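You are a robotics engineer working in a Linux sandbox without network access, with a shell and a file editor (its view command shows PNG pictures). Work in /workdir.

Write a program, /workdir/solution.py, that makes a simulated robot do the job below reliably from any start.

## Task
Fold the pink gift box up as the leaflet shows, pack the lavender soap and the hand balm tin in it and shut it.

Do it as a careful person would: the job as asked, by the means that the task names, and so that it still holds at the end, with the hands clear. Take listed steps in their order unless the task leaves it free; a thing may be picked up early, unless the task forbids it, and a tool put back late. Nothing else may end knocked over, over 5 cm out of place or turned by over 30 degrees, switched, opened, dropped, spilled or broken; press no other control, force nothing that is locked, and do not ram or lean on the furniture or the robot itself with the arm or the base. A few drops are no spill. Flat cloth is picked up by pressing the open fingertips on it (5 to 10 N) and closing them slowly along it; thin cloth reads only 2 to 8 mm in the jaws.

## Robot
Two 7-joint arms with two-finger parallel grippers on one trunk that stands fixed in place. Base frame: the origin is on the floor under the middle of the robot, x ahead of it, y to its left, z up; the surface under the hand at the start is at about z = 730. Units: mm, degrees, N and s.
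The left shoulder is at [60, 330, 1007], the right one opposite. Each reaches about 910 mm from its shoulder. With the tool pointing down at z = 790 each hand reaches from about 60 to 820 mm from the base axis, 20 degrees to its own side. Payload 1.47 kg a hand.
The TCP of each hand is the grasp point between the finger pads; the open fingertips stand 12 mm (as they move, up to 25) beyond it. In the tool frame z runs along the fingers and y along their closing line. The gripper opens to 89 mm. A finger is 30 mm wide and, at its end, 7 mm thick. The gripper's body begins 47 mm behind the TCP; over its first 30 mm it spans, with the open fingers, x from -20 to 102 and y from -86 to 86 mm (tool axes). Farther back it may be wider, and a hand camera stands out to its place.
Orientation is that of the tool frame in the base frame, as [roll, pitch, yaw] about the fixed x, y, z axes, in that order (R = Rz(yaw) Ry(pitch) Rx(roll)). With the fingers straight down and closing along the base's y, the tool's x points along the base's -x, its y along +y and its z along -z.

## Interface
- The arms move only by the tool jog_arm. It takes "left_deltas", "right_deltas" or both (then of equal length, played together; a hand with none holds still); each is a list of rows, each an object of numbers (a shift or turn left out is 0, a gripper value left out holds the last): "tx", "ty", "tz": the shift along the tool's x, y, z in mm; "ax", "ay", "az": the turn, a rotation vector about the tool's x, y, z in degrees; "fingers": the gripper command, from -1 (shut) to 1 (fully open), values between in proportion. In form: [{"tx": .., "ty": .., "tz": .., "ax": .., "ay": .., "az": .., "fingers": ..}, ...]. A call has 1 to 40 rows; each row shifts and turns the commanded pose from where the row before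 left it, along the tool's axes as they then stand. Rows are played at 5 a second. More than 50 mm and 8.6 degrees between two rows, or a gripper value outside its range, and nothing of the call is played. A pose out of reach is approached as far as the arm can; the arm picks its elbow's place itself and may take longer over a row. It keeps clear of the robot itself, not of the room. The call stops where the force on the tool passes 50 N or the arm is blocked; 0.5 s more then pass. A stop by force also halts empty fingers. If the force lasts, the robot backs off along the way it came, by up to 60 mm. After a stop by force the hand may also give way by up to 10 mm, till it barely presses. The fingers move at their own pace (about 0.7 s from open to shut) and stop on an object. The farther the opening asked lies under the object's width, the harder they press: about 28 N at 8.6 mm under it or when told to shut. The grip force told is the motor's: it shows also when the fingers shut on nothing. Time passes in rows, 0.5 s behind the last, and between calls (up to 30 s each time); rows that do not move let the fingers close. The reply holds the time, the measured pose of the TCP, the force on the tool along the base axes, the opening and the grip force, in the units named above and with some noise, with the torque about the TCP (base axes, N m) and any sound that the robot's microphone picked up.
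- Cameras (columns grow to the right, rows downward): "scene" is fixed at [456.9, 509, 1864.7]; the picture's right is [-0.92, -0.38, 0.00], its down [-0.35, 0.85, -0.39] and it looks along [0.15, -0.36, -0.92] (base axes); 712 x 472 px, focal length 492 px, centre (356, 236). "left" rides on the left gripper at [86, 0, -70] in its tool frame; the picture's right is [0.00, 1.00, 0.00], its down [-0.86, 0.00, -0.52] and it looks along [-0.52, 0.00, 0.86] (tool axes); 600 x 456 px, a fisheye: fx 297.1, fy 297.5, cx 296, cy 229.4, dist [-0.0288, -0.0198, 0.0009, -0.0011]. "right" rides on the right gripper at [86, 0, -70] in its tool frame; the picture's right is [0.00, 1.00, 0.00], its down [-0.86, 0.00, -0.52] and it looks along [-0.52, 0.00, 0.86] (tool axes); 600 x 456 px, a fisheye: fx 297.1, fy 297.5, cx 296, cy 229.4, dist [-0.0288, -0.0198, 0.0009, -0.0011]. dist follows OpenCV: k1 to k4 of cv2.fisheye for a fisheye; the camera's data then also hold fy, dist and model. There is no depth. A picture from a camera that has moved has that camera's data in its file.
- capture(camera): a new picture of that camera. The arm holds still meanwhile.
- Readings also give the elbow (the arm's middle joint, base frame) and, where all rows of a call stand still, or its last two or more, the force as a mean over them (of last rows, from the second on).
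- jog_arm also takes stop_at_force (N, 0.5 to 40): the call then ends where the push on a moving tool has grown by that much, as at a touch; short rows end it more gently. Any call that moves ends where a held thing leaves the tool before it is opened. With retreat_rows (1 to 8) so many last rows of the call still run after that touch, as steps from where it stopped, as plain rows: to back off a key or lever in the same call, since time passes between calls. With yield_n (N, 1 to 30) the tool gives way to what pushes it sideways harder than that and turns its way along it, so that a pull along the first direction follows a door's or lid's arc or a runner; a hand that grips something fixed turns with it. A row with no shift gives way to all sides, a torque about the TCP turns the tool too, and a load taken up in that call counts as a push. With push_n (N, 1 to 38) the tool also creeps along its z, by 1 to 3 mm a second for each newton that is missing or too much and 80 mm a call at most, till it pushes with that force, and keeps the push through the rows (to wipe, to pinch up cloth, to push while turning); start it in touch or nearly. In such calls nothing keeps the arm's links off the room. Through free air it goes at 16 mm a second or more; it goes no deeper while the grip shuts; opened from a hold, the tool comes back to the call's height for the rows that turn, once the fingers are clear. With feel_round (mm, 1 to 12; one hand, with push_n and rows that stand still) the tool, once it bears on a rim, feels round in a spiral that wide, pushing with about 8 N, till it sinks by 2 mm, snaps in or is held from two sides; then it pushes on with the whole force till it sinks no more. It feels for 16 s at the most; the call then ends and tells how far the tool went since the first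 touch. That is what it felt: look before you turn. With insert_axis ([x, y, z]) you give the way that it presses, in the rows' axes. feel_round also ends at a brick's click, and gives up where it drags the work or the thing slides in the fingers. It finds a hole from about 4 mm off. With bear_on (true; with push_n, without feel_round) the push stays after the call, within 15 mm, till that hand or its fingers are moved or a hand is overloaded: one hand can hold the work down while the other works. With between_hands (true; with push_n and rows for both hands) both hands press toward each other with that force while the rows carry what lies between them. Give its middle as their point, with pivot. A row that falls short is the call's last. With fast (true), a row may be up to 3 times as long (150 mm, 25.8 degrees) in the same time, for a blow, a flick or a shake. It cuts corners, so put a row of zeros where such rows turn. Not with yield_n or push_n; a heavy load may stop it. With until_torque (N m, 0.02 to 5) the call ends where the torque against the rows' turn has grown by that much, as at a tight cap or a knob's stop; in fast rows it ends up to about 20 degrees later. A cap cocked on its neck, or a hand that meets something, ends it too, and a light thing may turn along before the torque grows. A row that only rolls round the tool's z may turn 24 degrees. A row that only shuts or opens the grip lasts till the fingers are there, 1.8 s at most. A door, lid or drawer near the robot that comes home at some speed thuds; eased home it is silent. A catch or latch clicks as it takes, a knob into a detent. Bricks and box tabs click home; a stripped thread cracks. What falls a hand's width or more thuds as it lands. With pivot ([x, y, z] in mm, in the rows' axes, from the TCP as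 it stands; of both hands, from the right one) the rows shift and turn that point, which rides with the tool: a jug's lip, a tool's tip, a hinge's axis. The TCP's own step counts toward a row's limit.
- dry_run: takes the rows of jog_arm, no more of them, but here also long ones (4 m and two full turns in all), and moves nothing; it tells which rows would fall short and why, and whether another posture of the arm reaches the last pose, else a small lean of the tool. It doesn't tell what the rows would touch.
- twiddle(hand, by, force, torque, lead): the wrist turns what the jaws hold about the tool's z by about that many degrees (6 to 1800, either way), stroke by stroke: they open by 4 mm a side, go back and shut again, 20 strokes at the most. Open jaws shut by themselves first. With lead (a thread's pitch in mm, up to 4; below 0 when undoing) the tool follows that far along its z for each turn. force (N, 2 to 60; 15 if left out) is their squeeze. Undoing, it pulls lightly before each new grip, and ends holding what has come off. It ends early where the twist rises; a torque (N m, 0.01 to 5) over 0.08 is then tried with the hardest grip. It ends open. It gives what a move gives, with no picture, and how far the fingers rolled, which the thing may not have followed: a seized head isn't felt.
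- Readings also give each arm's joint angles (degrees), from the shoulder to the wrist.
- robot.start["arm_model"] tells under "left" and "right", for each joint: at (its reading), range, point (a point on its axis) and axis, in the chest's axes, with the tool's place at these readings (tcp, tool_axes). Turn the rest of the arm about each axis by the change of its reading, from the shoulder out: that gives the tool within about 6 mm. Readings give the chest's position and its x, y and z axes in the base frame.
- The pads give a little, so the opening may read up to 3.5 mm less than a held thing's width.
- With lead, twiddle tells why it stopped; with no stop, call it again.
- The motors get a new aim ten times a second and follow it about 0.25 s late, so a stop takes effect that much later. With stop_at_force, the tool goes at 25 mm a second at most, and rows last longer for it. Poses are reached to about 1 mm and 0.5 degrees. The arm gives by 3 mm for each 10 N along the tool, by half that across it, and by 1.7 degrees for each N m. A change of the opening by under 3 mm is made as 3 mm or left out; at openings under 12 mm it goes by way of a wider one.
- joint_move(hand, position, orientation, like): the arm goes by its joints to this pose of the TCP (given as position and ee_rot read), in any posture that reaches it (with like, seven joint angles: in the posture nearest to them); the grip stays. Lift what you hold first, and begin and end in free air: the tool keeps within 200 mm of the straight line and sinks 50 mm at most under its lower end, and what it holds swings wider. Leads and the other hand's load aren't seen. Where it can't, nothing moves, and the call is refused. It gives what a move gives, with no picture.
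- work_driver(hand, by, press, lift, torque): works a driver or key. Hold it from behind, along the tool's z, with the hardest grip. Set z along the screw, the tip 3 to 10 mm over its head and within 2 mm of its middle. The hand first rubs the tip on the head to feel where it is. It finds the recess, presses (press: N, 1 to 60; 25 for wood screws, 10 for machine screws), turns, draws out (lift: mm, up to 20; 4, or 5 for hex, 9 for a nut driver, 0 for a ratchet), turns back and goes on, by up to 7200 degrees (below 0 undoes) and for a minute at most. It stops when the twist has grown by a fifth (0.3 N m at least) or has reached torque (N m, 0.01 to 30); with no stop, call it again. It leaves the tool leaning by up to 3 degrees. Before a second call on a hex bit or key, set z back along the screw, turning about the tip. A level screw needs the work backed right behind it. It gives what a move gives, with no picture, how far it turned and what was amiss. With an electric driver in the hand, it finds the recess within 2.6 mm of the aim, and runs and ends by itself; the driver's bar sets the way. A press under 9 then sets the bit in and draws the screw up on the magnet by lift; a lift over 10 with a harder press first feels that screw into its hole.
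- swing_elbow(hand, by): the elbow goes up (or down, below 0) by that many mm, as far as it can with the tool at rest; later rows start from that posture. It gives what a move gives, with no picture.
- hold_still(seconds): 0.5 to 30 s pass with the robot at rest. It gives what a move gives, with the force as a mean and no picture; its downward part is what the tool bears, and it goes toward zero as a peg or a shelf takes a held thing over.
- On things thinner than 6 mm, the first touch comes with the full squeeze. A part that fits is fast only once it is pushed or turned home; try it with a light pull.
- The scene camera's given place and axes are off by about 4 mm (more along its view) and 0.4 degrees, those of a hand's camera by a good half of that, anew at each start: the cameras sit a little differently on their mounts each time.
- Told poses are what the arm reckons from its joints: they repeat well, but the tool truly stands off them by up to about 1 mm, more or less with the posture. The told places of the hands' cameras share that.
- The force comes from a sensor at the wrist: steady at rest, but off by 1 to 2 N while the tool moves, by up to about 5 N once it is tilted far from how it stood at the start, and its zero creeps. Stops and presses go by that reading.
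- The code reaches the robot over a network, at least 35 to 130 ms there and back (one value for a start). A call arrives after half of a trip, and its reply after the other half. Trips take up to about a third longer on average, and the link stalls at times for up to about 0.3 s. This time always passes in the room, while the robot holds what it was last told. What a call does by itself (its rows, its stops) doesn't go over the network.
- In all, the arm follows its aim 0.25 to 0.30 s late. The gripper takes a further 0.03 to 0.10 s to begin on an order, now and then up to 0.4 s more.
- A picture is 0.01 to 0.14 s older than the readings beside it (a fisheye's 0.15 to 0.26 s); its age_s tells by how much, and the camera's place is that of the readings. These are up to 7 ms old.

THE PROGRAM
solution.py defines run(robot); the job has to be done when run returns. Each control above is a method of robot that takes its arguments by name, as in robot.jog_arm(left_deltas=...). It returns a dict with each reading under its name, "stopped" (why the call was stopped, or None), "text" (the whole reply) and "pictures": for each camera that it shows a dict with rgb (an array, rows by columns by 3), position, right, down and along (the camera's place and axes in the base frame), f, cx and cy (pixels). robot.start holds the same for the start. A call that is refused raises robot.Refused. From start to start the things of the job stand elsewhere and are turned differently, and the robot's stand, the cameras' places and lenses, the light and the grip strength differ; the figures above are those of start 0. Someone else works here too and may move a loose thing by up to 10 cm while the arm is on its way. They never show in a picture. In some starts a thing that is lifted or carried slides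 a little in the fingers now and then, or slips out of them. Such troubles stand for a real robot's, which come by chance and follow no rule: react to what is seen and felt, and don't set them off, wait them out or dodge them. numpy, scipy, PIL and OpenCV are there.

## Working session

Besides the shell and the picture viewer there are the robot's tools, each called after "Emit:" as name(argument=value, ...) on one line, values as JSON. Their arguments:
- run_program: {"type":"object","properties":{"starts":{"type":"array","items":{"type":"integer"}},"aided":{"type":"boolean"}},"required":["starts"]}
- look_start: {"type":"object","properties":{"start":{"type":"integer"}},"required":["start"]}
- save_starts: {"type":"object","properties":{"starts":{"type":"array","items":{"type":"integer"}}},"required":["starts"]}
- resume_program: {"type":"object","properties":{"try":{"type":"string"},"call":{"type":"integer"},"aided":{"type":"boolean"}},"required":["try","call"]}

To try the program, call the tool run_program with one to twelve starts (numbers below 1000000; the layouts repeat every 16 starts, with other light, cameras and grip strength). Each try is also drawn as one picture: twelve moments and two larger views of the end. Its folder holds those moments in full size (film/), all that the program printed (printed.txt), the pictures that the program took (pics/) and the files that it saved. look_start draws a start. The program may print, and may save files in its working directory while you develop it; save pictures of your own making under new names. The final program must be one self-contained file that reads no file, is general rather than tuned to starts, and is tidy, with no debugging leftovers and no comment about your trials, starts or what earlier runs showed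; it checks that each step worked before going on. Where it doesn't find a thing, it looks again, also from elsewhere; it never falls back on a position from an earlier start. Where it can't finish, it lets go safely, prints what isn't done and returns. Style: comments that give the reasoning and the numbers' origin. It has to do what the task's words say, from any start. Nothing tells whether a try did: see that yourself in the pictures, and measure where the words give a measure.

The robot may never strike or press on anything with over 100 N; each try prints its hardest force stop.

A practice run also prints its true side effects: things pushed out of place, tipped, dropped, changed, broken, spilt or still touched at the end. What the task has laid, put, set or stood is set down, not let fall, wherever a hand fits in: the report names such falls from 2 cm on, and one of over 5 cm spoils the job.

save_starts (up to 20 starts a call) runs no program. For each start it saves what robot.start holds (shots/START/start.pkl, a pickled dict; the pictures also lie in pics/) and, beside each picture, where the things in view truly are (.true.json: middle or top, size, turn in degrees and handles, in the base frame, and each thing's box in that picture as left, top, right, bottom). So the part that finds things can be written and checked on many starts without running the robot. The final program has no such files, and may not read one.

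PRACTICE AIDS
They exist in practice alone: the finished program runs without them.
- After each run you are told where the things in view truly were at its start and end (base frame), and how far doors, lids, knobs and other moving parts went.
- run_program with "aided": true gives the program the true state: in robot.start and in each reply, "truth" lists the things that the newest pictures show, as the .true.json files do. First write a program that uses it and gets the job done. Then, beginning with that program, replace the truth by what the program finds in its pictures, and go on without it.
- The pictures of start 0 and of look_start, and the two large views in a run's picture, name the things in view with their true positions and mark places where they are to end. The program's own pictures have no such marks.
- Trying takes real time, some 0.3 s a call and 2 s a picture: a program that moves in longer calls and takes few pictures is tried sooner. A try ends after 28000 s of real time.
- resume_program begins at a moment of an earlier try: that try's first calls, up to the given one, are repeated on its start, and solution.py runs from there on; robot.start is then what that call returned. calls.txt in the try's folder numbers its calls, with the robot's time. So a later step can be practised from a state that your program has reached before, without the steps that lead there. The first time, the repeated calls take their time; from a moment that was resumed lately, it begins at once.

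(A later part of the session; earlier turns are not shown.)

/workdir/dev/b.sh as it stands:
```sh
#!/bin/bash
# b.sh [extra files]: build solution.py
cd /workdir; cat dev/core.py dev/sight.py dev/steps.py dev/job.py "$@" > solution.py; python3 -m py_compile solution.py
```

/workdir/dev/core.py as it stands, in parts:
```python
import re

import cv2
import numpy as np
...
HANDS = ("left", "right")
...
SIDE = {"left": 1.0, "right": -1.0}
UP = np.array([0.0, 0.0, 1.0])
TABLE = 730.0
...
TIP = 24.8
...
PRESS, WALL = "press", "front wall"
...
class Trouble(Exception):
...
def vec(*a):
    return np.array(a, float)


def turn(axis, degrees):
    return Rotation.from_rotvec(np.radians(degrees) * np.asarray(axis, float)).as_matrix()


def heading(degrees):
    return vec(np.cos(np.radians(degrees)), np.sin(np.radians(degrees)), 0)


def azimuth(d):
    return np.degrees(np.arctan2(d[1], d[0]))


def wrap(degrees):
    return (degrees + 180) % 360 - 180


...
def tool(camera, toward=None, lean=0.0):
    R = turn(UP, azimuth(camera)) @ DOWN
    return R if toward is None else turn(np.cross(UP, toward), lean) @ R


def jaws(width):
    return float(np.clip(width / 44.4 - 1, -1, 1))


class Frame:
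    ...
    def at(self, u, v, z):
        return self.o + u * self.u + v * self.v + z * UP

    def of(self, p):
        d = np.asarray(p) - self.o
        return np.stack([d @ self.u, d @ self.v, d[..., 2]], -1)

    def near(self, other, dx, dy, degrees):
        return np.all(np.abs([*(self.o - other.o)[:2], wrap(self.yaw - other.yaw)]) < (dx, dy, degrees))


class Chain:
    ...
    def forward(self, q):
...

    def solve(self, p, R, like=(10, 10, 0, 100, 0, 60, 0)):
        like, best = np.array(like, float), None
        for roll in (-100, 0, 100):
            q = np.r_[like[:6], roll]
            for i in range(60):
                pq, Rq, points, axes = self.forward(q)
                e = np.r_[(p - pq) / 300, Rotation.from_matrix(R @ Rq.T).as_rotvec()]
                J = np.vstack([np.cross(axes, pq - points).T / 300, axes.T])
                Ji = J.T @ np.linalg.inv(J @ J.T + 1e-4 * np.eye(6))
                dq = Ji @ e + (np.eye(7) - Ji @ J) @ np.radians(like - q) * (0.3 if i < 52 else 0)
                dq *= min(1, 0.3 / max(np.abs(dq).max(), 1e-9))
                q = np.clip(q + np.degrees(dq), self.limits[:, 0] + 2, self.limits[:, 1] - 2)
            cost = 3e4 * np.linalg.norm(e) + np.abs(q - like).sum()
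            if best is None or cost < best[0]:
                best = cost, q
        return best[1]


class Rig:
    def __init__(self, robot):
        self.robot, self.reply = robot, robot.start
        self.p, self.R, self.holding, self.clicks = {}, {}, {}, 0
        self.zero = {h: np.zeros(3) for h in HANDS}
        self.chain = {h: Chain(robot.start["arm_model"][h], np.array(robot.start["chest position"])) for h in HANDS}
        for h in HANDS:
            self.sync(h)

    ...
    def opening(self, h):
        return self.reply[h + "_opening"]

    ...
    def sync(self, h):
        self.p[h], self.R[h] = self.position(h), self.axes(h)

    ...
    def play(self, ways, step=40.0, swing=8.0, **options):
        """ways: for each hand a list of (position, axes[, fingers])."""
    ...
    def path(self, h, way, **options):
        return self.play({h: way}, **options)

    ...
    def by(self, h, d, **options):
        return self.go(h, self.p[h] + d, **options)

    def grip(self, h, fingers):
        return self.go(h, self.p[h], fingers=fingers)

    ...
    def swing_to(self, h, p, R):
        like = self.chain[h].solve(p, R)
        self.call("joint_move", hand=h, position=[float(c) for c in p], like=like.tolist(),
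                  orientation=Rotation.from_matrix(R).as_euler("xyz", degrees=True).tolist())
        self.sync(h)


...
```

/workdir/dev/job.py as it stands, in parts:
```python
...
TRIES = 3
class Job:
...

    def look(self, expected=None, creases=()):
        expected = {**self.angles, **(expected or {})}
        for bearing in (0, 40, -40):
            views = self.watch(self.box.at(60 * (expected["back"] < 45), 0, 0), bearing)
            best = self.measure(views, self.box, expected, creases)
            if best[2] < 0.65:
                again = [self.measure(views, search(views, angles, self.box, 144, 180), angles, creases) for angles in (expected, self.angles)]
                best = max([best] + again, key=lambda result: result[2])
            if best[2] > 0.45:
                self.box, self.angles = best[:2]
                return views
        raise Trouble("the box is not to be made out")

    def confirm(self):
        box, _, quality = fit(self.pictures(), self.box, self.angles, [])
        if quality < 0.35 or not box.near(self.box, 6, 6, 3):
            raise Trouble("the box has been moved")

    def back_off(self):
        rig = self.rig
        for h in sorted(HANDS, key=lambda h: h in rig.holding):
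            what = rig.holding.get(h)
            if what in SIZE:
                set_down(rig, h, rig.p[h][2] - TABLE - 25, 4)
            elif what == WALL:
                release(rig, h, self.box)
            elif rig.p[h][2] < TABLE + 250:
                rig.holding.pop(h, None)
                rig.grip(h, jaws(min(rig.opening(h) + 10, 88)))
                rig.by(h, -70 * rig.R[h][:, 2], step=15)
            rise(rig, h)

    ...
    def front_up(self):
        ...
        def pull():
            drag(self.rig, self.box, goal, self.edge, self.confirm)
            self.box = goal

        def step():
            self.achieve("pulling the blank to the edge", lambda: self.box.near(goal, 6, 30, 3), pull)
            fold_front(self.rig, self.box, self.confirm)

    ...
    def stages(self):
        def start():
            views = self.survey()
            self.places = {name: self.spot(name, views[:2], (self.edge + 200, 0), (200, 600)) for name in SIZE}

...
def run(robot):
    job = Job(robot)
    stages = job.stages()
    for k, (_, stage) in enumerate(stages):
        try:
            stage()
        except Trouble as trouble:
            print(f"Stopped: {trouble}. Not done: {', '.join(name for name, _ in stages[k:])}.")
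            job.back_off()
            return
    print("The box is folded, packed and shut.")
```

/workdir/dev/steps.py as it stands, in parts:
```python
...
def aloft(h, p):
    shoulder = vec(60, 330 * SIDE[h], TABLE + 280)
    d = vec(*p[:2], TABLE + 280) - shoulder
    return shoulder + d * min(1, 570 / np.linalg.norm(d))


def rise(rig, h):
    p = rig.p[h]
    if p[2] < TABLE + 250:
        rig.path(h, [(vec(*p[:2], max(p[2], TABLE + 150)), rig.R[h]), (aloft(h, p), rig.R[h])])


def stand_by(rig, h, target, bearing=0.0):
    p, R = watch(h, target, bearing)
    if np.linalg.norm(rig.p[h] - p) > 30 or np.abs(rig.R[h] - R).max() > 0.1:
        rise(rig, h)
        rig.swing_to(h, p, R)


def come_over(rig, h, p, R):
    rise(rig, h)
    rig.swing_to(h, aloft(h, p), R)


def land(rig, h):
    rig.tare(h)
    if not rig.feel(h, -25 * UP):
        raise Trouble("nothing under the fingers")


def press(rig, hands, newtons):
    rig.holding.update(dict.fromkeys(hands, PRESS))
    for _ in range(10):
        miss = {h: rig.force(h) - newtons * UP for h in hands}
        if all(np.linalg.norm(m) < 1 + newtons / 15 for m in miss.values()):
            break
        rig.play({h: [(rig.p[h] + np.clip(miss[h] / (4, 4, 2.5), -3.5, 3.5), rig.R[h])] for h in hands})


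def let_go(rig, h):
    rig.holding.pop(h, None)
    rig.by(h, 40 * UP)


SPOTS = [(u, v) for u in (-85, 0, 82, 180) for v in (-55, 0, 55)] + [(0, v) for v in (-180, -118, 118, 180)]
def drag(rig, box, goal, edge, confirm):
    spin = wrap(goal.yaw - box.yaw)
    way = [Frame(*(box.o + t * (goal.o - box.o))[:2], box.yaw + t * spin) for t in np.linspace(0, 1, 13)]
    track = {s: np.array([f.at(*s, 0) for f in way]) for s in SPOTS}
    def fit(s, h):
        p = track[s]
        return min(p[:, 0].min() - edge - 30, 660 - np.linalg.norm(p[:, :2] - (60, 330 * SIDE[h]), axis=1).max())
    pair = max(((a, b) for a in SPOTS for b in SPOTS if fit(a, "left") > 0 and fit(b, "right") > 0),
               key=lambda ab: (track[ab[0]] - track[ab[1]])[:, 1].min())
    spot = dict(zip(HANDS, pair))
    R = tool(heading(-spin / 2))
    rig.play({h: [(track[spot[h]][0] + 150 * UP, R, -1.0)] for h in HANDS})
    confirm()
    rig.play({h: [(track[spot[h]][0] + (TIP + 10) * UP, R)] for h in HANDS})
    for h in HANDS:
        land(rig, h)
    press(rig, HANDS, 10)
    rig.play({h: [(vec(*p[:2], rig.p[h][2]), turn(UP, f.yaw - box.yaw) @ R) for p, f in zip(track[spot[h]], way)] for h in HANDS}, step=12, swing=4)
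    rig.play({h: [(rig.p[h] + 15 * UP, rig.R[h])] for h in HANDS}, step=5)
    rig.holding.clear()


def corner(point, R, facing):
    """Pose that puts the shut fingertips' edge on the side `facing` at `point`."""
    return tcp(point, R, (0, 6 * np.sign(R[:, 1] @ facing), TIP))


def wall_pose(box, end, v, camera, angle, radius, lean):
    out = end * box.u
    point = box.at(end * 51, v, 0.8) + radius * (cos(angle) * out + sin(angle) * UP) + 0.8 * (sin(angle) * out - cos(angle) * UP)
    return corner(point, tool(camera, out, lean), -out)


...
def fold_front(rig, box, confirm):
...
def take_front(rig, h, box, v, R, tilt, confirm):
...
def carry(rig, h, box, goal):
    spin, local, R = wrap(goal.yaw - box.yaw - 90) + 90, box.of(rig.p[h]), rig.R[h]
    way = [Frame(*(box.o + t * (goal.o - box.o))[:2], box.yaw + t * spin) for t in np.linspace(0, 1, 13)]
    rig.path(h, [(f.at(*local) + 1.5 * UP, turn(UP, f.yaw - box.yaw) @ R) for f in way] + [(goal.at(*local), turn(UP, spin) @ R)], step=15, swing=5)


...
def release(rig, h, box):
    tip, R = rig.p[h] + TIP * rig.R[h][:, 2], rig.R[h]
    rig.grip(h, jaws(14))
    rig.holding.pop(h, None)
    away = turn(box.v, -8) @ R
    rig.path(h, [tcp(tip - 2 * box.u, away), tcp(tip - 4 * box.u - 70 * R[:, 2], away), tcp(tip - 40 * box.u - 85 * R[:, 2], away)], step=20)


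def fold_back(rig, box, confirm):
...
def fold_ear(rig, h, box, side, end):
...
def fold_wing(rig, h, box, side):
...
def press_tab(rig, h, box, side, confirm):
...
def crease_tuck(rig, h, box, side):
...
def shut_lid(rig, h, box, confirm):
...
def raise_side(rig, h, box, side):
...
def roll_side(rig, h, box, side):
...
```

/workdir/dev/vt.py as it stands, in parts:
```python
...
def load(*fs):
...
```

```bash
cd /workdir; cat > dev/k.py <<'E'
import pickle
exec(open('/workdir/dev/core.py').read()+open('/workdir/dev/sight.py').read()+open('/workdir/dev/steps.py').read())
np.set_printoptions(precision=0,suppress=True,linewidth=200)
st=pickle.load(open('/workdir/shots/7/start.pkl','rb'))
CH={h:Chain(st['arm_model'][h],np.array(st['chest position'])) for h in HANDS}
def track(c,q,p,R,W=np.ones(7),k=0,like=None):
    p0,R0,_,_=c.forward(q); rv=Rotation.from_matrix(R@R0.T).as_rotvec(); n=int(max(np.linalg.norm(p-p0)/5,np.linalg.norm(rv)/.02))+2
    for t in list(np.linspace(0,1,n))+[1]:
        pq,Rq,points,axes=c.forward(q)
        e=np.r_[(p0+t*(p-p0)-pq)/300,Rotation.from_matrix(Rotation.from_rotvec(t*rv).as_matrix()@R0@Rq.T).as_rotvec()]
        J=np.vstack([np.cross(axes,pq-points).T/300,axes.T])*W
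        q=q+np.degrees(W*(J.T@np.linalg.solve(J@J.T+1e-4*np.eye(6),e)))
    return q
E
cat > dev/t.py <<'E'
exec(open('/workdir/dev/k.py').read())
c=CH['right']; Q=np.array([[-5,-67,64,150,32,43,125],[-15,-58,97,157,47,17,133],[-19,-79,112,150,85,26,116],[-19,-102,117,144,104,42,111],[-20,-116,105,146,105,59,106]],float)
for a,b in zip(Q,Q[1:]): print(track(c,a,*c.forward(b)[:2]),b,c.forward(b)[2][3],c.forward(b)[2][4])
c=CH['left']; Q=np.array([[18,16,2,124,60,44,-28],[16,28,5,122,70,38,-40],[16,30,6,121,72,37,-44]],float)
for a,b in zip(Q,Q[1:]): print(track(c,a,*c.forward(b)[:2]),b)
E
python3 dev/t.py; grep -h "q=\[" runs/041_start0/printed.txt | head -8 | cut -c1-110;  grep -h "q=\[" runs/043_start0/printed.txt | cut -c1-110
```

```text
[-15. -58.  97. 157.  47.  17. 133.] [-15. -58.  97. 157.  47.  17. 133.] [-170. -215. 1157.] [104. -77. 985.]
[-29. -55. 117. 154.  54.   3. 136.] [-19. -79. 112. 150.  85.  26. 116.] [-200. -189. 1044.] [ 96. -57. 907.]
[-29. -84. 120. 143.  99.  23. 106.] [ -19. -102.  117.  144.  104.   42.  111.] [-191. -194.  923.] [123. -54. 854.]
[ -24. -102.  106.  145.  101.   46.  103.] [ -20. -116.  105.  146.  105.   59.  106.] [-165. -194.  866.] [150. -46. 912.]
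[ 17.  28.   4. 122.  70.  38. -40.] [ 16.  28.   5. 122.  70.  38. -40.]
[ 16.  30.   6. 121.  72.  37. -44.] [ 16.  30.   6. 121.  72.  37. -44.]
picked F=[-0.8 -0.3  3.4] o=46.0 q=[0, 42, -12, 93, 23, 51, 61]  
picked F=[-0.1 -0.6  0. ] o=44.4 q=[7, 46, -2, 82, 3, 62, 4]  
dragged F=[-1.4  3.5 10.4] oF=[ 3.5  3.1 10.2] o=0.0 q=[9, 24, 9, 124, -7, 32, 11]  box=(537,12,731,-93,0)
dragged F=[0.  3.2 8.3] oF=[2.8 2.7 8.2] o=0.0 q=[12, 24, 6, 124, -4, 31, 19]  box=(529,5,731,-91,0)
hold F=[ 0.7 -0.6 13.4] o=0.0 q=[9, 36, 11, 111, 62, 37, -37]  box=(527,2,731,-91,0)
under F=[-2.2 -0.5 -0.4] o=0.0 q=[-67, -52, 137, 145, 46, -17, 130]  fw=4
gripped F=[ 0.7 -0.9  0.4] o=2.1 q=[40, 29, 3, 110, -4, 40, 136]  fw=88 box=(525,2,731,-91,0)
hold F=[-1.4  0.8 14.5] o=0.0 q=[5, 40, 7, 101, 41, 41, -22]  box=(625,-40,731,89,0)
gripped F=[-0.4 -0.1 -0.3] o=2.1 q=[3, 41, 18, 100, 49, 41, -112]  box=(557,-2,731,90,0)
raised F=[-0.5 -0.2 -0.6] o=0.0 q=[5, 30, -6, 114, 74, 71, -52]  lfe=87 liw=7 low=64 box=(557,-1,731,90,0)
pinch F=[-1.7  1.2  5.3] oF=[ 0.  -2.6 -1.6] o=14.7 q=[49, 35, -25, 106, 22, 43, 11]  liw=79 lwt=89 box=(558,-
gripped F=[-0.2  0.3  0.5] o=2.1 q=[3, 41, 17, 100, 50, 41, -113]  box=(559,-1,731,90,0)
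raised F=[-0.5  0.4 -0.6] o=0.0 q=[-12, 30, 13, 114, 67, 63, -49]  rfe=87 riw=7 row=63 box=(559,-1,731,90,0)
pinch F=[-2.4 -0.4  6.8] oF=[ 1.   2.6 -0.5] o=6.4 q=[36, 33, -11, 106, 9, 42, 20]  rbe=90 rfe=90 riw=105 row=
picked F=[0.1 0.3 0.2] o=46.0 q=[-6, 36, -7, 101, 2, 54, -13]  lbe=89
down [-1.5  2.1  7.8] F=[ 0.1 -0.1  0.3] o=46.0 q=[25, 42, 6, 89, 1, 58, 29] stopped in row 3 (left hand): the
picked F=[-0.1 -0.8  0.1] o=44.4 q=[-6, 36, -7, 100, 2, 54, -13]  
down [ 0.  -0.9  1.3] F=[ 0.   0.1 -0.1] o=44.4 q=[25, 42, 6, 90, 1, 57, 29] stopped in row 7 (right hand): th
gripped F=[-0.3  1.4 -0.6] o=2.1 q=[4, 40, 16, 102, 52, 39, -116]  fw=90
tuck held F=[-0.4 -0.1  0.3] o=2.1 q=[3, 11, 6, 127, 78, 65, -133]  bw=90 lid=1 rfe=90 tf=0
t115 F=[ 0.6 -0.8  3.9] oF=[-1.   2.  -0.2] o=2.1 q=[-6, 57, 10, 88, 72, 105, -30]  bw=89 lid=2 tf=114
gripped F=[ 0.4 -0.2  0. ] o=2.1 q=[4, 40, 17, 102, 51, 39, -116]  rlw=95 box=(556,-1,731,90,0)
```

```bash
cd /workdir; cat >> dev/k.py <<'E'
def manifold(c,p,R,n=400,seed=0):
    rng=np.random.default_rng(seed); out=[]
    for _ in range(n):
        q=rng.uniform([-100,-90,-120,60,-170,-60,-170],[100,90,120,150,170,130,170])
        for i in range(40):
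            pq,Rq,points,axes=c.forward(q)
            e=np.r_[(p-pq)/300,Rotation.from_matrix(R@Rq.T).as_rotvec()]
            J=np.vstack([np.cross(axes,pq-points).T/300,axes.T])
            dq=J.T@np.linalg.solve(J@J.T+1e-4*np.eye(6),e); dq*=min(1,.4/max(np.abs(dq).max(),1e-9))
            q=np.clip(q+np.degrees(dq),c.limits[:,0]+2,c.limits[:,1]-2)
            if np.linalg.norm(e)<1e-3: out.append(q); break
    return np.array(out)
E
cat > dev/t.py <<'E'
exec(open('/workdir/dev/k.py').read())
c=CH['right']; box=Frame(422,0,0)
pose = lambda *a: wall_pose(box, -1, -35, -box.v, *a)
arc = lambda a: pose(a, np.interp(a, (40, 100), (54, 45)), np.interp(a, (90, 150), (45, 28)))
start = pose(-9, 85, 45); P=[(aloft('right',start[0]),start[1]),(start[0]+120*UP,start[1]),start,arc(-10),arc(60),arc(100),arc(155)]
M=manifold(c,*P[0],300); M=M[np.abs(M[:,2])<60]; M=M[np.argsort(M[:,0])]
last=None
for q in M:
    if last is not None and np.abs(q-last).max()<18: continue
    last=q; o=[q]
    for p,R in P[1:]: o.append(track(c,o[-1],p,R))
    print(q,o[2],o[-1],'elbow',c.forward(o[2])[2][3],'wrist',c.forward(o[2])[2][4],'minx',min(c.forward(k)[2][4][0] for k in o).round())
E
python3 dev/t.py | head -40
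```

```text
[-173.  -99.  -46.  145. -100.  158. -147.] [-197. -100. -105.  158. -141.  126. -140.] [-216. -104.  -90.  145. -126.  108. -170.] elbow [ 349. -364.  944.] wrist [125. -93. 939.] minx 120.0
[ -56. -106.   39.  133. -107.  -93.  -99.] [ -24. -142.   88.  141.  -73.  -88.  -67.] [ -73. -122.   73.  127.  -67.  -93.  -98.] elbow [ -84. -208.  777.] wrist [140.  -5. 954.] minx 140.0
[ -40.  -89.   51.  130. -120.  -73.  -88.] [ -25. -107.   96.  142.  -87.  -56.  -74.] [ -67.  -94.   86.  129.  -81.  -69. -107.] elbow [-172. -166.  917.] wrist [143. -14. 956.] minx 143.0
[ -18. -114.   59.  148.   65.   83.  104.] [  15. -121.  122.  152.  103.   69.  131.] [ -35. -132.   93.  143.  116.   93.   98.] elbow [-179. -349.  830.] wrist [ 50. -85. 864.] minx 39.0
[ 10. -66.  59. 153.  20.  47. 138.] [-27. -55. 126. 158.  38.  -1. 161.] [-68. -30. 123. 149.  19.  -0. 133.] elbow [-151. -175. 1148.] wrist [  73. -107.  887.] minx 55.0
[ 19. -56.  52. 154.   2.  44. 152.] [-28. -53. 120. 160.   6.  -2. 185.] [-72. -27. 121. 149. -11.  -0. 157.] elbow [-139. -173. 1163.] wrist [  95. -111.  909.] minx 65.0
[ 29.  -4.  58. 128. 131. -62.  24.] [ 54.  50.  36. 142.  80. -72.  91.] [ 28.  34.  38. 129.  96. -44.  44.] elbow [ 184. -108. 1162.] wrist [ 37. -36. 851.] minx 37.0
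[ 31. -46.  41. 153. -17.  46. 167.] [-30. -51. 113. 159. -27.  -2. 210.] [-78. -24. 122. 147. -39.   2. 179.] elbow [-126. -169. 1175.] wrist [ 118. -101.  931.] minx 78.0
[ 45.  -3.  43. 128. 130. -63.  25.] [ 62.  46.  29. 142.  82. -66.  92.] [ 37.  30.  29. 129. 100. -39.  42.] elbow [ 153. -103. 1176.] wrist [ 37. -38. 851.] minx 37.0
[  62.  -34.   14.  151.  -43.   58. -173.] [  53.   18.   20.  151.  -96.   48. -108.] [  34.   14.    8.  141.  -80.   21. -153.] elbow [ 127. -212. 1272.] wrist [142. -59. 956.] minx 97.0
[ 68.  -2.  20. 129. 129. -64.  26.] [ 79.  42.  14. 142.  87. -54.  94.] [ 53.  28.  11. 127. 108. -31.  37.] elbow [  92. -100. 1192.] wrist [ 37. -40. 851.] minx 37.0
[  74.  -33.    4.  150.  -49.   62. -169.] [  68.   17.    6.  151.  -94.   44. -108.] [  49.   14.   -7.  141.  -77.   17. -154.] elbow [ 106. -205. 1273.] wrist [142. -59. 956.] minx 101.0
[ 75.  -2.  14. 129. 129. -64.  27.] [ 84.  41.   9. 142.  89. -51.  94.] [ 57.  28.   7. 127. 111. -30.  35.] elbow [  75. -100. 1195.] wrist [ 37. -40. 851.] minx 37.0
[  76.  -33.    2.  150.  -49.   63. -168.] [  70.   16.    3.  151.  -94.   44. -108.] [  51.   14.   -9.  141.  -76.   17. -154.] elbow [ 103. -204. 1273.] wrist [142. -58. 956.] minx 102.0
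[ 78.  -2.  11. 129. 129. -64.  27.] [ 87.  41.   7. 142.  90. -49.  94.] [ 59.  28.   5. 127. 112. -29.  34.] elbow [  66. -100. 1196.] wrist [ 37. -40. 851.] minx 37.0
[  81.  -33.   -2.  150.  -51.   65. -167.] [  76.   16.   -3.  151.  -94.   42. -108.] [  57.   14.  -15.  141.  -75.   16. -155.] elbow [  95. -201. 1273.] wrist [142. -58. 956.] minx 103.0
[ 84.  -2.   5. 129. 129. -64.  27.] [ 93.  40.   1. 142.  91. -46.  94.] [ 62.  28.   1. 126. 115. -28.  32.] elbow [  47. -101. 1197.] wrist [ 37. -40. 851.] minx 37.0
[103.  -2. -13. 129. 128. -65.  28.] [111.  42. -15. 142.  98. -35.  92.] [ 69.  28.  -7. 125. 121. -25.  27.] elbow [ -11. -108. 1191.] wrist [ 37. -37. 851.] minx 37.0
[ 117.  -38.  -29.  148.  -64.   82. -157.] [ 117.   22.  -43.  151.  -88.   29. -108.] [  87.   18.  -45.  143.  -62.    8. -163.] elbow [  26. -182. 1263.] wrist [142. -58. 956.] minx 112.0
[118.  -2. -28. 129. 127. -65.  28.] [126.  47. -29. 140. 110. -25.  83.] [ 72.  29. -11. 124. 125. -24.  24.] elbow [ -63. -117. 1175.] wrist [ 37. -26. 851.] minx 37.0
[ 123.  -41.  -34.  147.  -66.   86. -156.] [ 125.   26.  -51.  151.  -86.   24. -108.] [  90.   19.  -48.  144.  -60.    7. -165.] elbow [   1. -176. 1255.] wrist [142. -59. 956.] minx 113.0
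[130.  -3. -40. 129. 127. -66.  29.] [132.  50. -36. 137. 124. -20.  71.] [ 74.  29. -13. 124. 127. -24.  21.] elbow [ -87. -122. 1161.] wrist [ 40. -10. 854.] minx 40.0
[ 131.  -44.  -38.  147.  -69.   91. -154.] [ 135.   34.  -61.  151.  -80.   16. -110.] [  92.   20.  -50.  144.  -58.    6. -167.] elbow [ -38. -169. 1237.] wrist [141. -61. 955.] minx 115.0
[144.  -4. -53. 129. 126. -67.  29.] [135.  53. -41. 134. 138. -18.  57.] [ 77.  29. -17. 123. 132. -23.  17.] elbow [ -99. -124. 1151.] wrist [ 46.   7. 860.] minx 46.0
[ 163.  -71.  -50.  145.  -83.  125. -146.] [ 171.  -74. -104.  155. -121.  107. -125.] [ 145.  -78.  -94.  142. -112.   87. -159.] elbow [ 350. -326. 1075.] wrist [135. -78. 949.] minx 121.0
```

View /workdir/runs/046_start7/film.png

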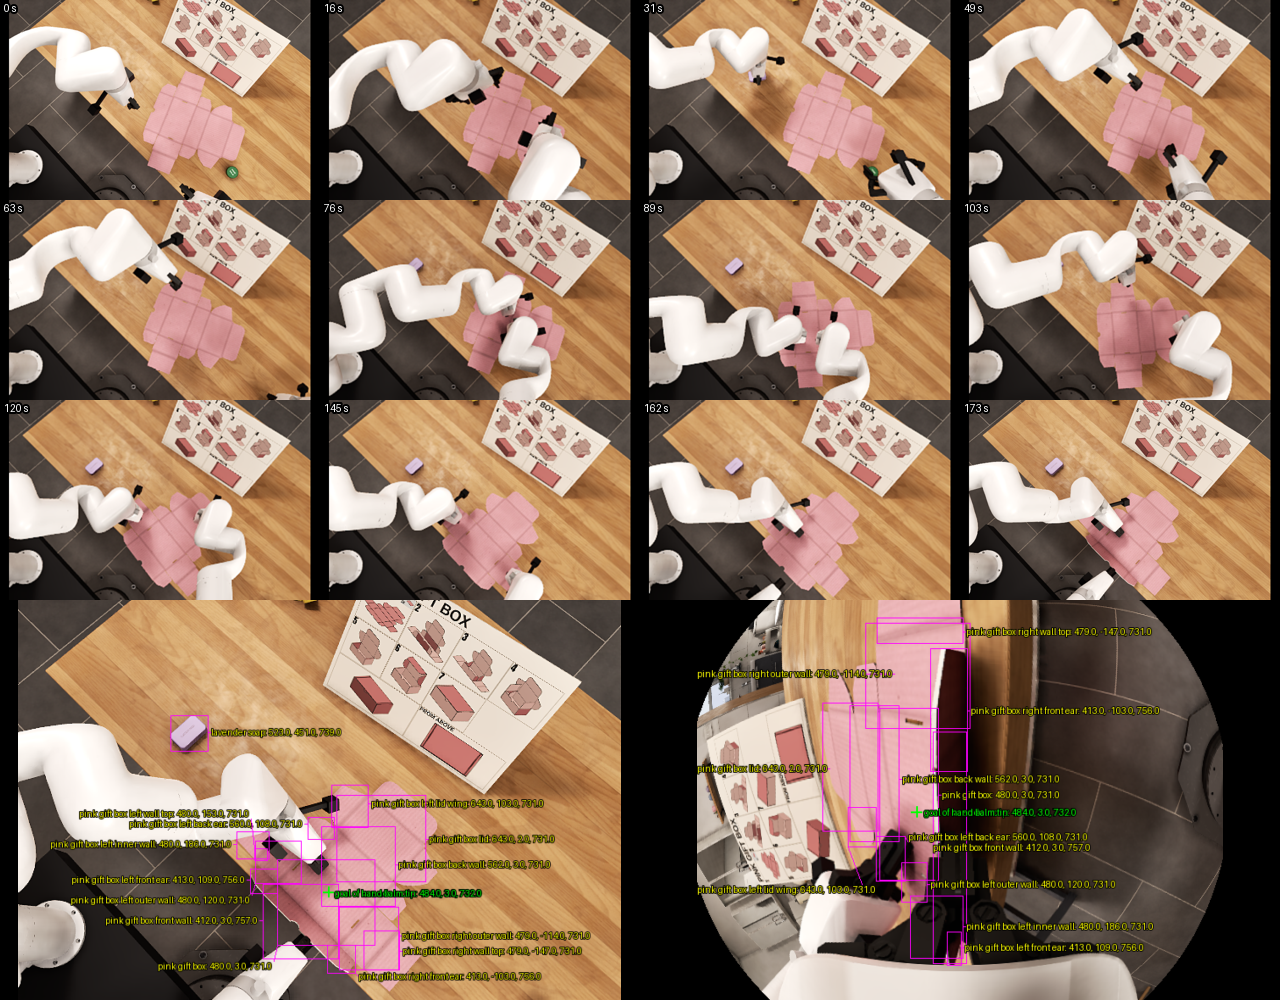

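```bash
cd /workdir; python3 - <<'E'
s=open('dev/core.py').read()
a=s.index("    def solve("); b=s.index("class Rig")
s=s[:a]+'''    def solve(self, p, R):
        """Joint angles for a pose, with the third joint at 0: the elbow then stands over the arm, clear of the robot's stand."""
        found, free = [], np.arange(7) != 2
        for twist, roll in ((-70, -100), (-70, 100), (70, -100), (70, 100)):
            q = vec(azimuth(p - 250 * R[:, 2] - self.points[0]), 10, 0, 110, twist, 60, roll)
            for _ in range(30):
                pq, Rq, points, axes = self.forward(q)
                miss = np.r_[(p - pq) / 300, Rotation.from_matrix(R @ Rq.T).as_rotvec()]
                J = np.vstack([np.cross(axes, pq - points).T / 300, axes.T]) * free
                step = np.degrees(J.T @ np.linalg.solve(J @ J.T + 1e-3 * np.eye(6), miss))
                q = np.clip(q + step / max(1, np.abs(step).max() / 20), self.limits[:, 0] + 2, self.limits[:, 1] - 2)
            found.append((1e4 * np.linalg.norm(miss) + abs(q[4]) + abs(q[6]) + 300 * (q[5] < 0), q.tolist()))
        return min(found)[1]


'''+s[b:]
s=s.replace("like=like.tolist(),","like=self.chain[h].solve(p, R),").replace("        like = self.chain[h].solve(p, R)\n","")
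open('dev/core.py','w').write(s)

s=open('dev/steps.py').read()
s=s.replace("wall_pose(box, -1, -35, -box.v, *a)","wall_pose(box, -1, -35, box.v, *a)")
s=s.replace("np.linalg.norm(m) < 1 + newtons / 15 for","np.linalg.norm(m[:2]) < 3.5 and abs(m[2]) < 2 for")
a=s.index("SPOTS = "); b=s.index("def corner")
s=s[:a]+'''SPOTS = ([(u, v) for u in (-85, 0, 82, 180, 245) for v in (-55, 0, 55)]
         + [(u, side * v) for u, v in ((0, 118), (0, 185), (-75, 105), (75, 105), (172, 108)) for side in (1, -1)])


def between(start, goal, share, spin):
    """Frames on the way from `start` to `goal`, turning by `spin`, as far as this share of it."""
    return [Frame(*(start.o + t * (goal.o - start.o))[:2], start.yaw + t * spin) for t in np.linspace(0, share, 13)]


def plan_drag(box, goal, edge):
    plans = []
    for share in (1, 0.7, 0.4, 0.2):
        way = between(box, goal, share, wrap(goal.yaw - box.yaw))
        tracks = [np.array([frame.at(*spot, 0) for frame in way]) for spot in SPOTS]
        left, right = ([t for t in tracks if t[:, 0].min() > edge + 22 and np.linalg.norm(t[:, :2] - (60, 330 * SIDE[h]), axis=1).max() < 685]
                       for h in HANDS)
        plans += [(min(np.linalg.norm(a[0] - b[0]), 280) + 100 * share + 0.1 * (a - b)[:, 1].min(), way, a, b)
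                  for a in left for b in right if (a - b)[:, 1].min() > 150]
    if not plans:
        raise Trouble("the blank is out of the hands' reach")
    _, way, *tracks = max(plans, key=lambda plan: plan[0])
    return way, dict(zip(HANDS, tracks))


def drag(rig, way, track, confirm):
    R = tool(heading((way[0].yaw - way[-1].yaw) / 2))
    rig.play({h: [(track[h][0] + 150 * UP, R, -1.0)] for h in HANDS})
    confirm()
    rig.play({h: [(track[h][0] + (TIP + 10) * UP, R)] for h in HANDS})
    for h in HANDS:
        land(rig, h)
    press(rig, HANDS, 10)
    rig.play({h: [(vec(*p[:2], rig.p[h][2]), turn(UP, frame.yaw - way[0].yaw) @ R) for p, frame in zip(track[h], way)] for h in HANDS},
             step=12, swing=4)
    rig.play({h: [(rig.p[h] + 15 * UP, rig.R[h])] for h in HANDS}, step=5)
    rig.holding.clear()


'''+s[b:]
s=s.replace("    way = [Frame(*(box.o + t * (goal.o - box.o))[:2], box.yaw + t * spin) for t in np.linspace(0, 1, 13)]\n    rig.path(h, [(f.at","    way = between(box, goal, 1, spin)\n    rig.path(h, [(f.at")
open('dev/steps.py','w').write(s)

s=open('dev/job.py').read()
s=s.replace('''            drag(self.rig, self.box, goal, self.edge, self.confirm)
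            self.box = goal
''','''            way, track = plan_drag(self.box, goal, self.edge)
            drag(self.rig, way, track, self.confirm)
            self.box = way[-1]
''')
s=s.replace("lambda: self.box.near(goal, 6, 30, 3), pull)","lambda: self.box.near(goal, 7, 40, 4), pull, tries=7)")
s=s.replace('''expected=None, creases=()):
        for _ in range(TRIES):''','''expected=None, creases=(), tries=TRIES):
        for _ in range(tries):''')
a=s.index("            elif rig.p[h][2] < TABLE + 250:"); b=s.index("            rise(rig, h)")
s=s[:a]+'''            elif what == PRESS:
                let_go(rig, h)
            elif rig.p[h][2] < TABLE + 250:
                rig.sync(h)
                if rig.opening(h) > 1:
                    rig.grip(h, jaws(rig.opening(h) + 10))
                rig.by(h, -70 * rig.R[h][:, 2], step=15)
'''+s[b:]
s=s.replace('''            job.back_off()
            return
''','''            with suppress(Trouble):
                job.back_off()
            return
''')
open('dev/job.py','w').write(s)
s=open('dev/core.py').read()
s=s.replace("import re\n","import re\nfrom contextlib import suppress\n")
open('dev/core.py','w').write(s)
E
cat >> dev/k.py <<'E'
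import sys
class FakeRobot:
    class Refused(Exception): pass
    def __init__(s):
        s.start=st; s.q={h:np.array(st[h+'_joint angles'],float) for h in HANDS}; s.stat={}; s.open={h:88. for h in HANDS}; s.fz=0
        s.cmd={h:CH[h].forward(s.q[h])[:2] for h in HANDS}
    def rep(s,stopped=None):
        o={'stopped':stopped}
        for h in HANDS:
            p,R=s.cmd[h]; o.update({h+'_position':p,h+'_ee_rot':Rotation.from_matrix(R).as_euler('xyz',degrees=True),h+'_wrist_force':[0,0,0],h+'_opening':s.open[h]})
        return o
    def note(s,h):
        f=sys._getframe(); 
        while f.f_back.f_code.co_name not in ('<module>','sim'): f=f.f_back
        p,R,pts,_=CH[h].forward(s.q[h]); s.stat.setdefault((f.f_code.co_name,h[0]),[]).append(np.r_[s.q[h],np.linalg.norm(p-s.cmd[h][0]),pts[4][[0,2]]])
    def joint_move(s,hand,position,orientation,like):
        s.q[hand]=np.array(like); s.cmd[hand]=np.array(position),Rotation.from_euler('xyz',orientation,degrees=True).as_matrix(); s.note(hand); return s.rep()
    def jog_arm(s,stop_at_force=None,**k):
        for h in HANDS:
            for r in k.get(h+'_deltas',[]):
                p,R=s.cmd[h]; s.cmd[h]=p+R@[r['tx'],r['ty'],r['tz']],R@Rotation.from_rotvec([r['ax'],r['ay'],r['az']],degrees=True).as_matrix()
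                s.q[h]=track(CH[h],s.q[h],*s.cmd[h]); s.note(h)
                if 'fingers' in r: s.open[h]=max(2.1,(r['fingers']+1)*44.4)
        return s.rep('touch' if stop_at_force==2 else None)
def press(rig,hands,n): rig.holding.update(dict.fromkeys(hands,PRESS))
E
cat > dev/t.py <<'E'
exec(open('/workdir/dev/k.py').read())
def sim(edge):
    fr=FakeRobot(); r=Rig(fr); ok=lambda:0
    for h in HANDS: r.p[h],r.R[h]=fr.cmd[h]
    def home(t):
        for h in HANDS:
            if h not in r.holding: stand_by(r,h,t)
    box=Frame(edge+72,0,0); home(box.at(60,0,0)); fold_front(r,box,ok); home(box.at(60,0,0))
    g=Frame(min(edge+200,625),-40,180); take_front(r,'right',box,35,tool(-box.v),2,ok); carry(r,'right',box,g); let_go(r,'right'); box=g; home(box.at(60,0,0))
    fold_back(r,box,ok); home(box.o); g=Frame(np.clip(525,edge+105,edge+170),0,180)
    for side in (-1,1):
        H,W=HANDS if side>0 else HANDS[::-1]; out=side*box.v
        take_front(r,H,box,-25*side,tool(out,-out,42),2,ok); carry(r,H,box,g); box=g; home(box.o)
        so=lambda:come_over(r,W,box.o+200*out,tool(-out,out,62))
        so(); fold_ear(r,W,box,side,-1); fold_ear(r,W,box,side,1); home(box.o); so(); raise_side(r,W,box,side); roll_side(r,W,box,side); home(box.o)
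        so(); crease_tuck(r,W,box,side); fold_wing(r,W,box,side); release(r,H,box); home(box.o); press_tab(r,W,box,side,ok); home(box.o)
    shut_lid(r,'right',box,ok)
    print('edge',edge)
    for k,v in fr.stat.items():
        v=np.array(v); lim=CH['left'].limits; m=np.minimum(v[:,:7]-lim[:,0],lim[:,1]-v[:,:7]).min(0)
        if m.min()<32 or v[:,7].max()>2 or v[:,8].min()<170 or np.abs(v[:,5]).min()<12: print(k,'lo',v[:,:7].min(0),'hi',v[:,:7].max(0),'err',v[:,7].max().round(),'wrist x,z',v[:,8:].min(0))
for e in (350,450): sim(e)
for s,e in zip(range(16),(450,400,350,400,350,400,400,400,350,450,400,450,450,400,350,350)):
    import json; t=[t for t in json.load(open(f'shots/{s}/pics/000_scene.true.json'))['things'] if t['name']=='pink gift box'][0]
    b=Frame(*t['centre'][:2],t['yaw']+90); g=Frame(e+72,0,0); o=''
    while not b.near(g,1,1,1):
        way,tr=plan_drag(b,g,e); o+=f" {b.yaw:.0f}:{b.of(tr['left'][0])[:2]}{b.of(tr['right'][0])[:2]}"; b=way[-1]
    print(s,o)
E
python3 dev/t.py
```

```text
edge 350
('home', 'r') lo [ -10.  -41.  -18.   83. -111.   34. -142.] hi [ 74.  35.  25. 155.  68.  85.  62.] err 0.0 wrist x,z [146. 980.]
('fold_front', 'r') lo [ 55. -33. -13. 141. -98.  16.  13.] hi [ 79.  18.   0. 158. -51.  64.  72.] err 0.0 wrist x,z [103. 955.]
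('fold_back', 'r') lo [  36.  -42.  -16.  127. -120.   10.    1.] hi [ 76.  25.   5. 165. -38.  66.  70.] err 0.0 wrist x,z [105. 966.]
('fold_ear', 'l') lo [  -9.    7.   -1.   97.   44.   43. -166.] hi [  13.   47.   10.  132.  126.   85. -120.] err 0.0 wrist x,z [424. 934.]
('fold_ear', 'r') lo [  -9.    7.   -1.   97.   44.   42. -166.] hi [  11.   47.   10.  132.  127.   85. -120.] err 0.0 wrist x,z [424. 934.]
('fold_wing', 'l') lo [ -12.    6.    1.  108.   58.   43. -147.] hi [ 13.  35.  11. 141.  81.  96. -87.] err 0.0 wrist x,z [394. 993.]
('fold_wing', 'r') lo [ -12.    6.    1.  108.   58.   42. -147.] hi [ 11.  35.  11. 141.  81.  96. -87.] err 0.0 wrist x,z [394. 993.]
edge 450
('fold_front', 'r') lo [  36.  -25.   -6.  128. -111.   15.    3.] hi [ 59.  24.   2. 151. -55.  47.  68.] err 0.0 wrist x,z [194. 954.]
('fold_back', 'r') lo [  20.  -36.   -9.  114. -125.   12.  -10.] hi [ 60.  33.   7. 160. -38.  53.  67.] err 0.0 wrist x,z [168. 965.]
('fold_ear', 'l') lo [  -8.   13.   -1.   87.   44.   42. -162.] hi [  12.   53.    9.  126.  123.   87. -116.] err 0.0 wrist x,z [455. 932.]
('fold_ear', 'r') lo [  -8.   13.   -1.   87.   44.   42. -162.] hi [  11.   53.    9.  126.  123.   87. -116.] err 0.0 wrist x,z [455. 932.]
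('fold_wing', 'l') lo [ -11.   11.    1.  100.   57.   45. -145.] hi [ 12.  40.  10. 134.  78.  97. -84.] err 0.0 wrist x,z [427. 991.]
('fold_wing', 'r') lo [ -11.   11.    1.  100.   56.   44. -145.] hi [ 11.  40.  10. 134.  78.  97. -84.] err 0.0 wrist x,z [427. 990.]
0  -24:[ -0. 185.][   0. -185.]
1  43:[  0. 185.][ -75. -105.] 13:[ -0. 185.][   0. -185.]
2  53:[172. 108.][   0. -185.]
3  34:[  0. 185.][  -0. -185.]
4  40:[172. 108.][   0. -185.]
5  4:[  0. 185.][  -0. -185.]
6  27:[  0. 185.][   0. -185.]
7  -68:[-75. 105.][ 172. -108.] -20:[  0. 185.][   0. -185.]
8  53:[172. 108.][   0. -185.]
9  13:[ -0. 185.][   0. -185.]
10  -16:[ -0. 185.][  -0. -185.]
11  51:[172. 108.][   0. -118.]
12  -24:[ -0. 185.][   0. -185.]
13  -31:[ -0. 185.][   0. -185.]
14  -42:[  0. 185.][ 172. -108.]
15  6:[ -0. 185.][   0. -185.]
```

```bash
cd /workdir; sed -i 's/^QS=True/QS=False/' dev/debug.py; dev/b.sh dev/debug.py
```

```text
(no output)
```

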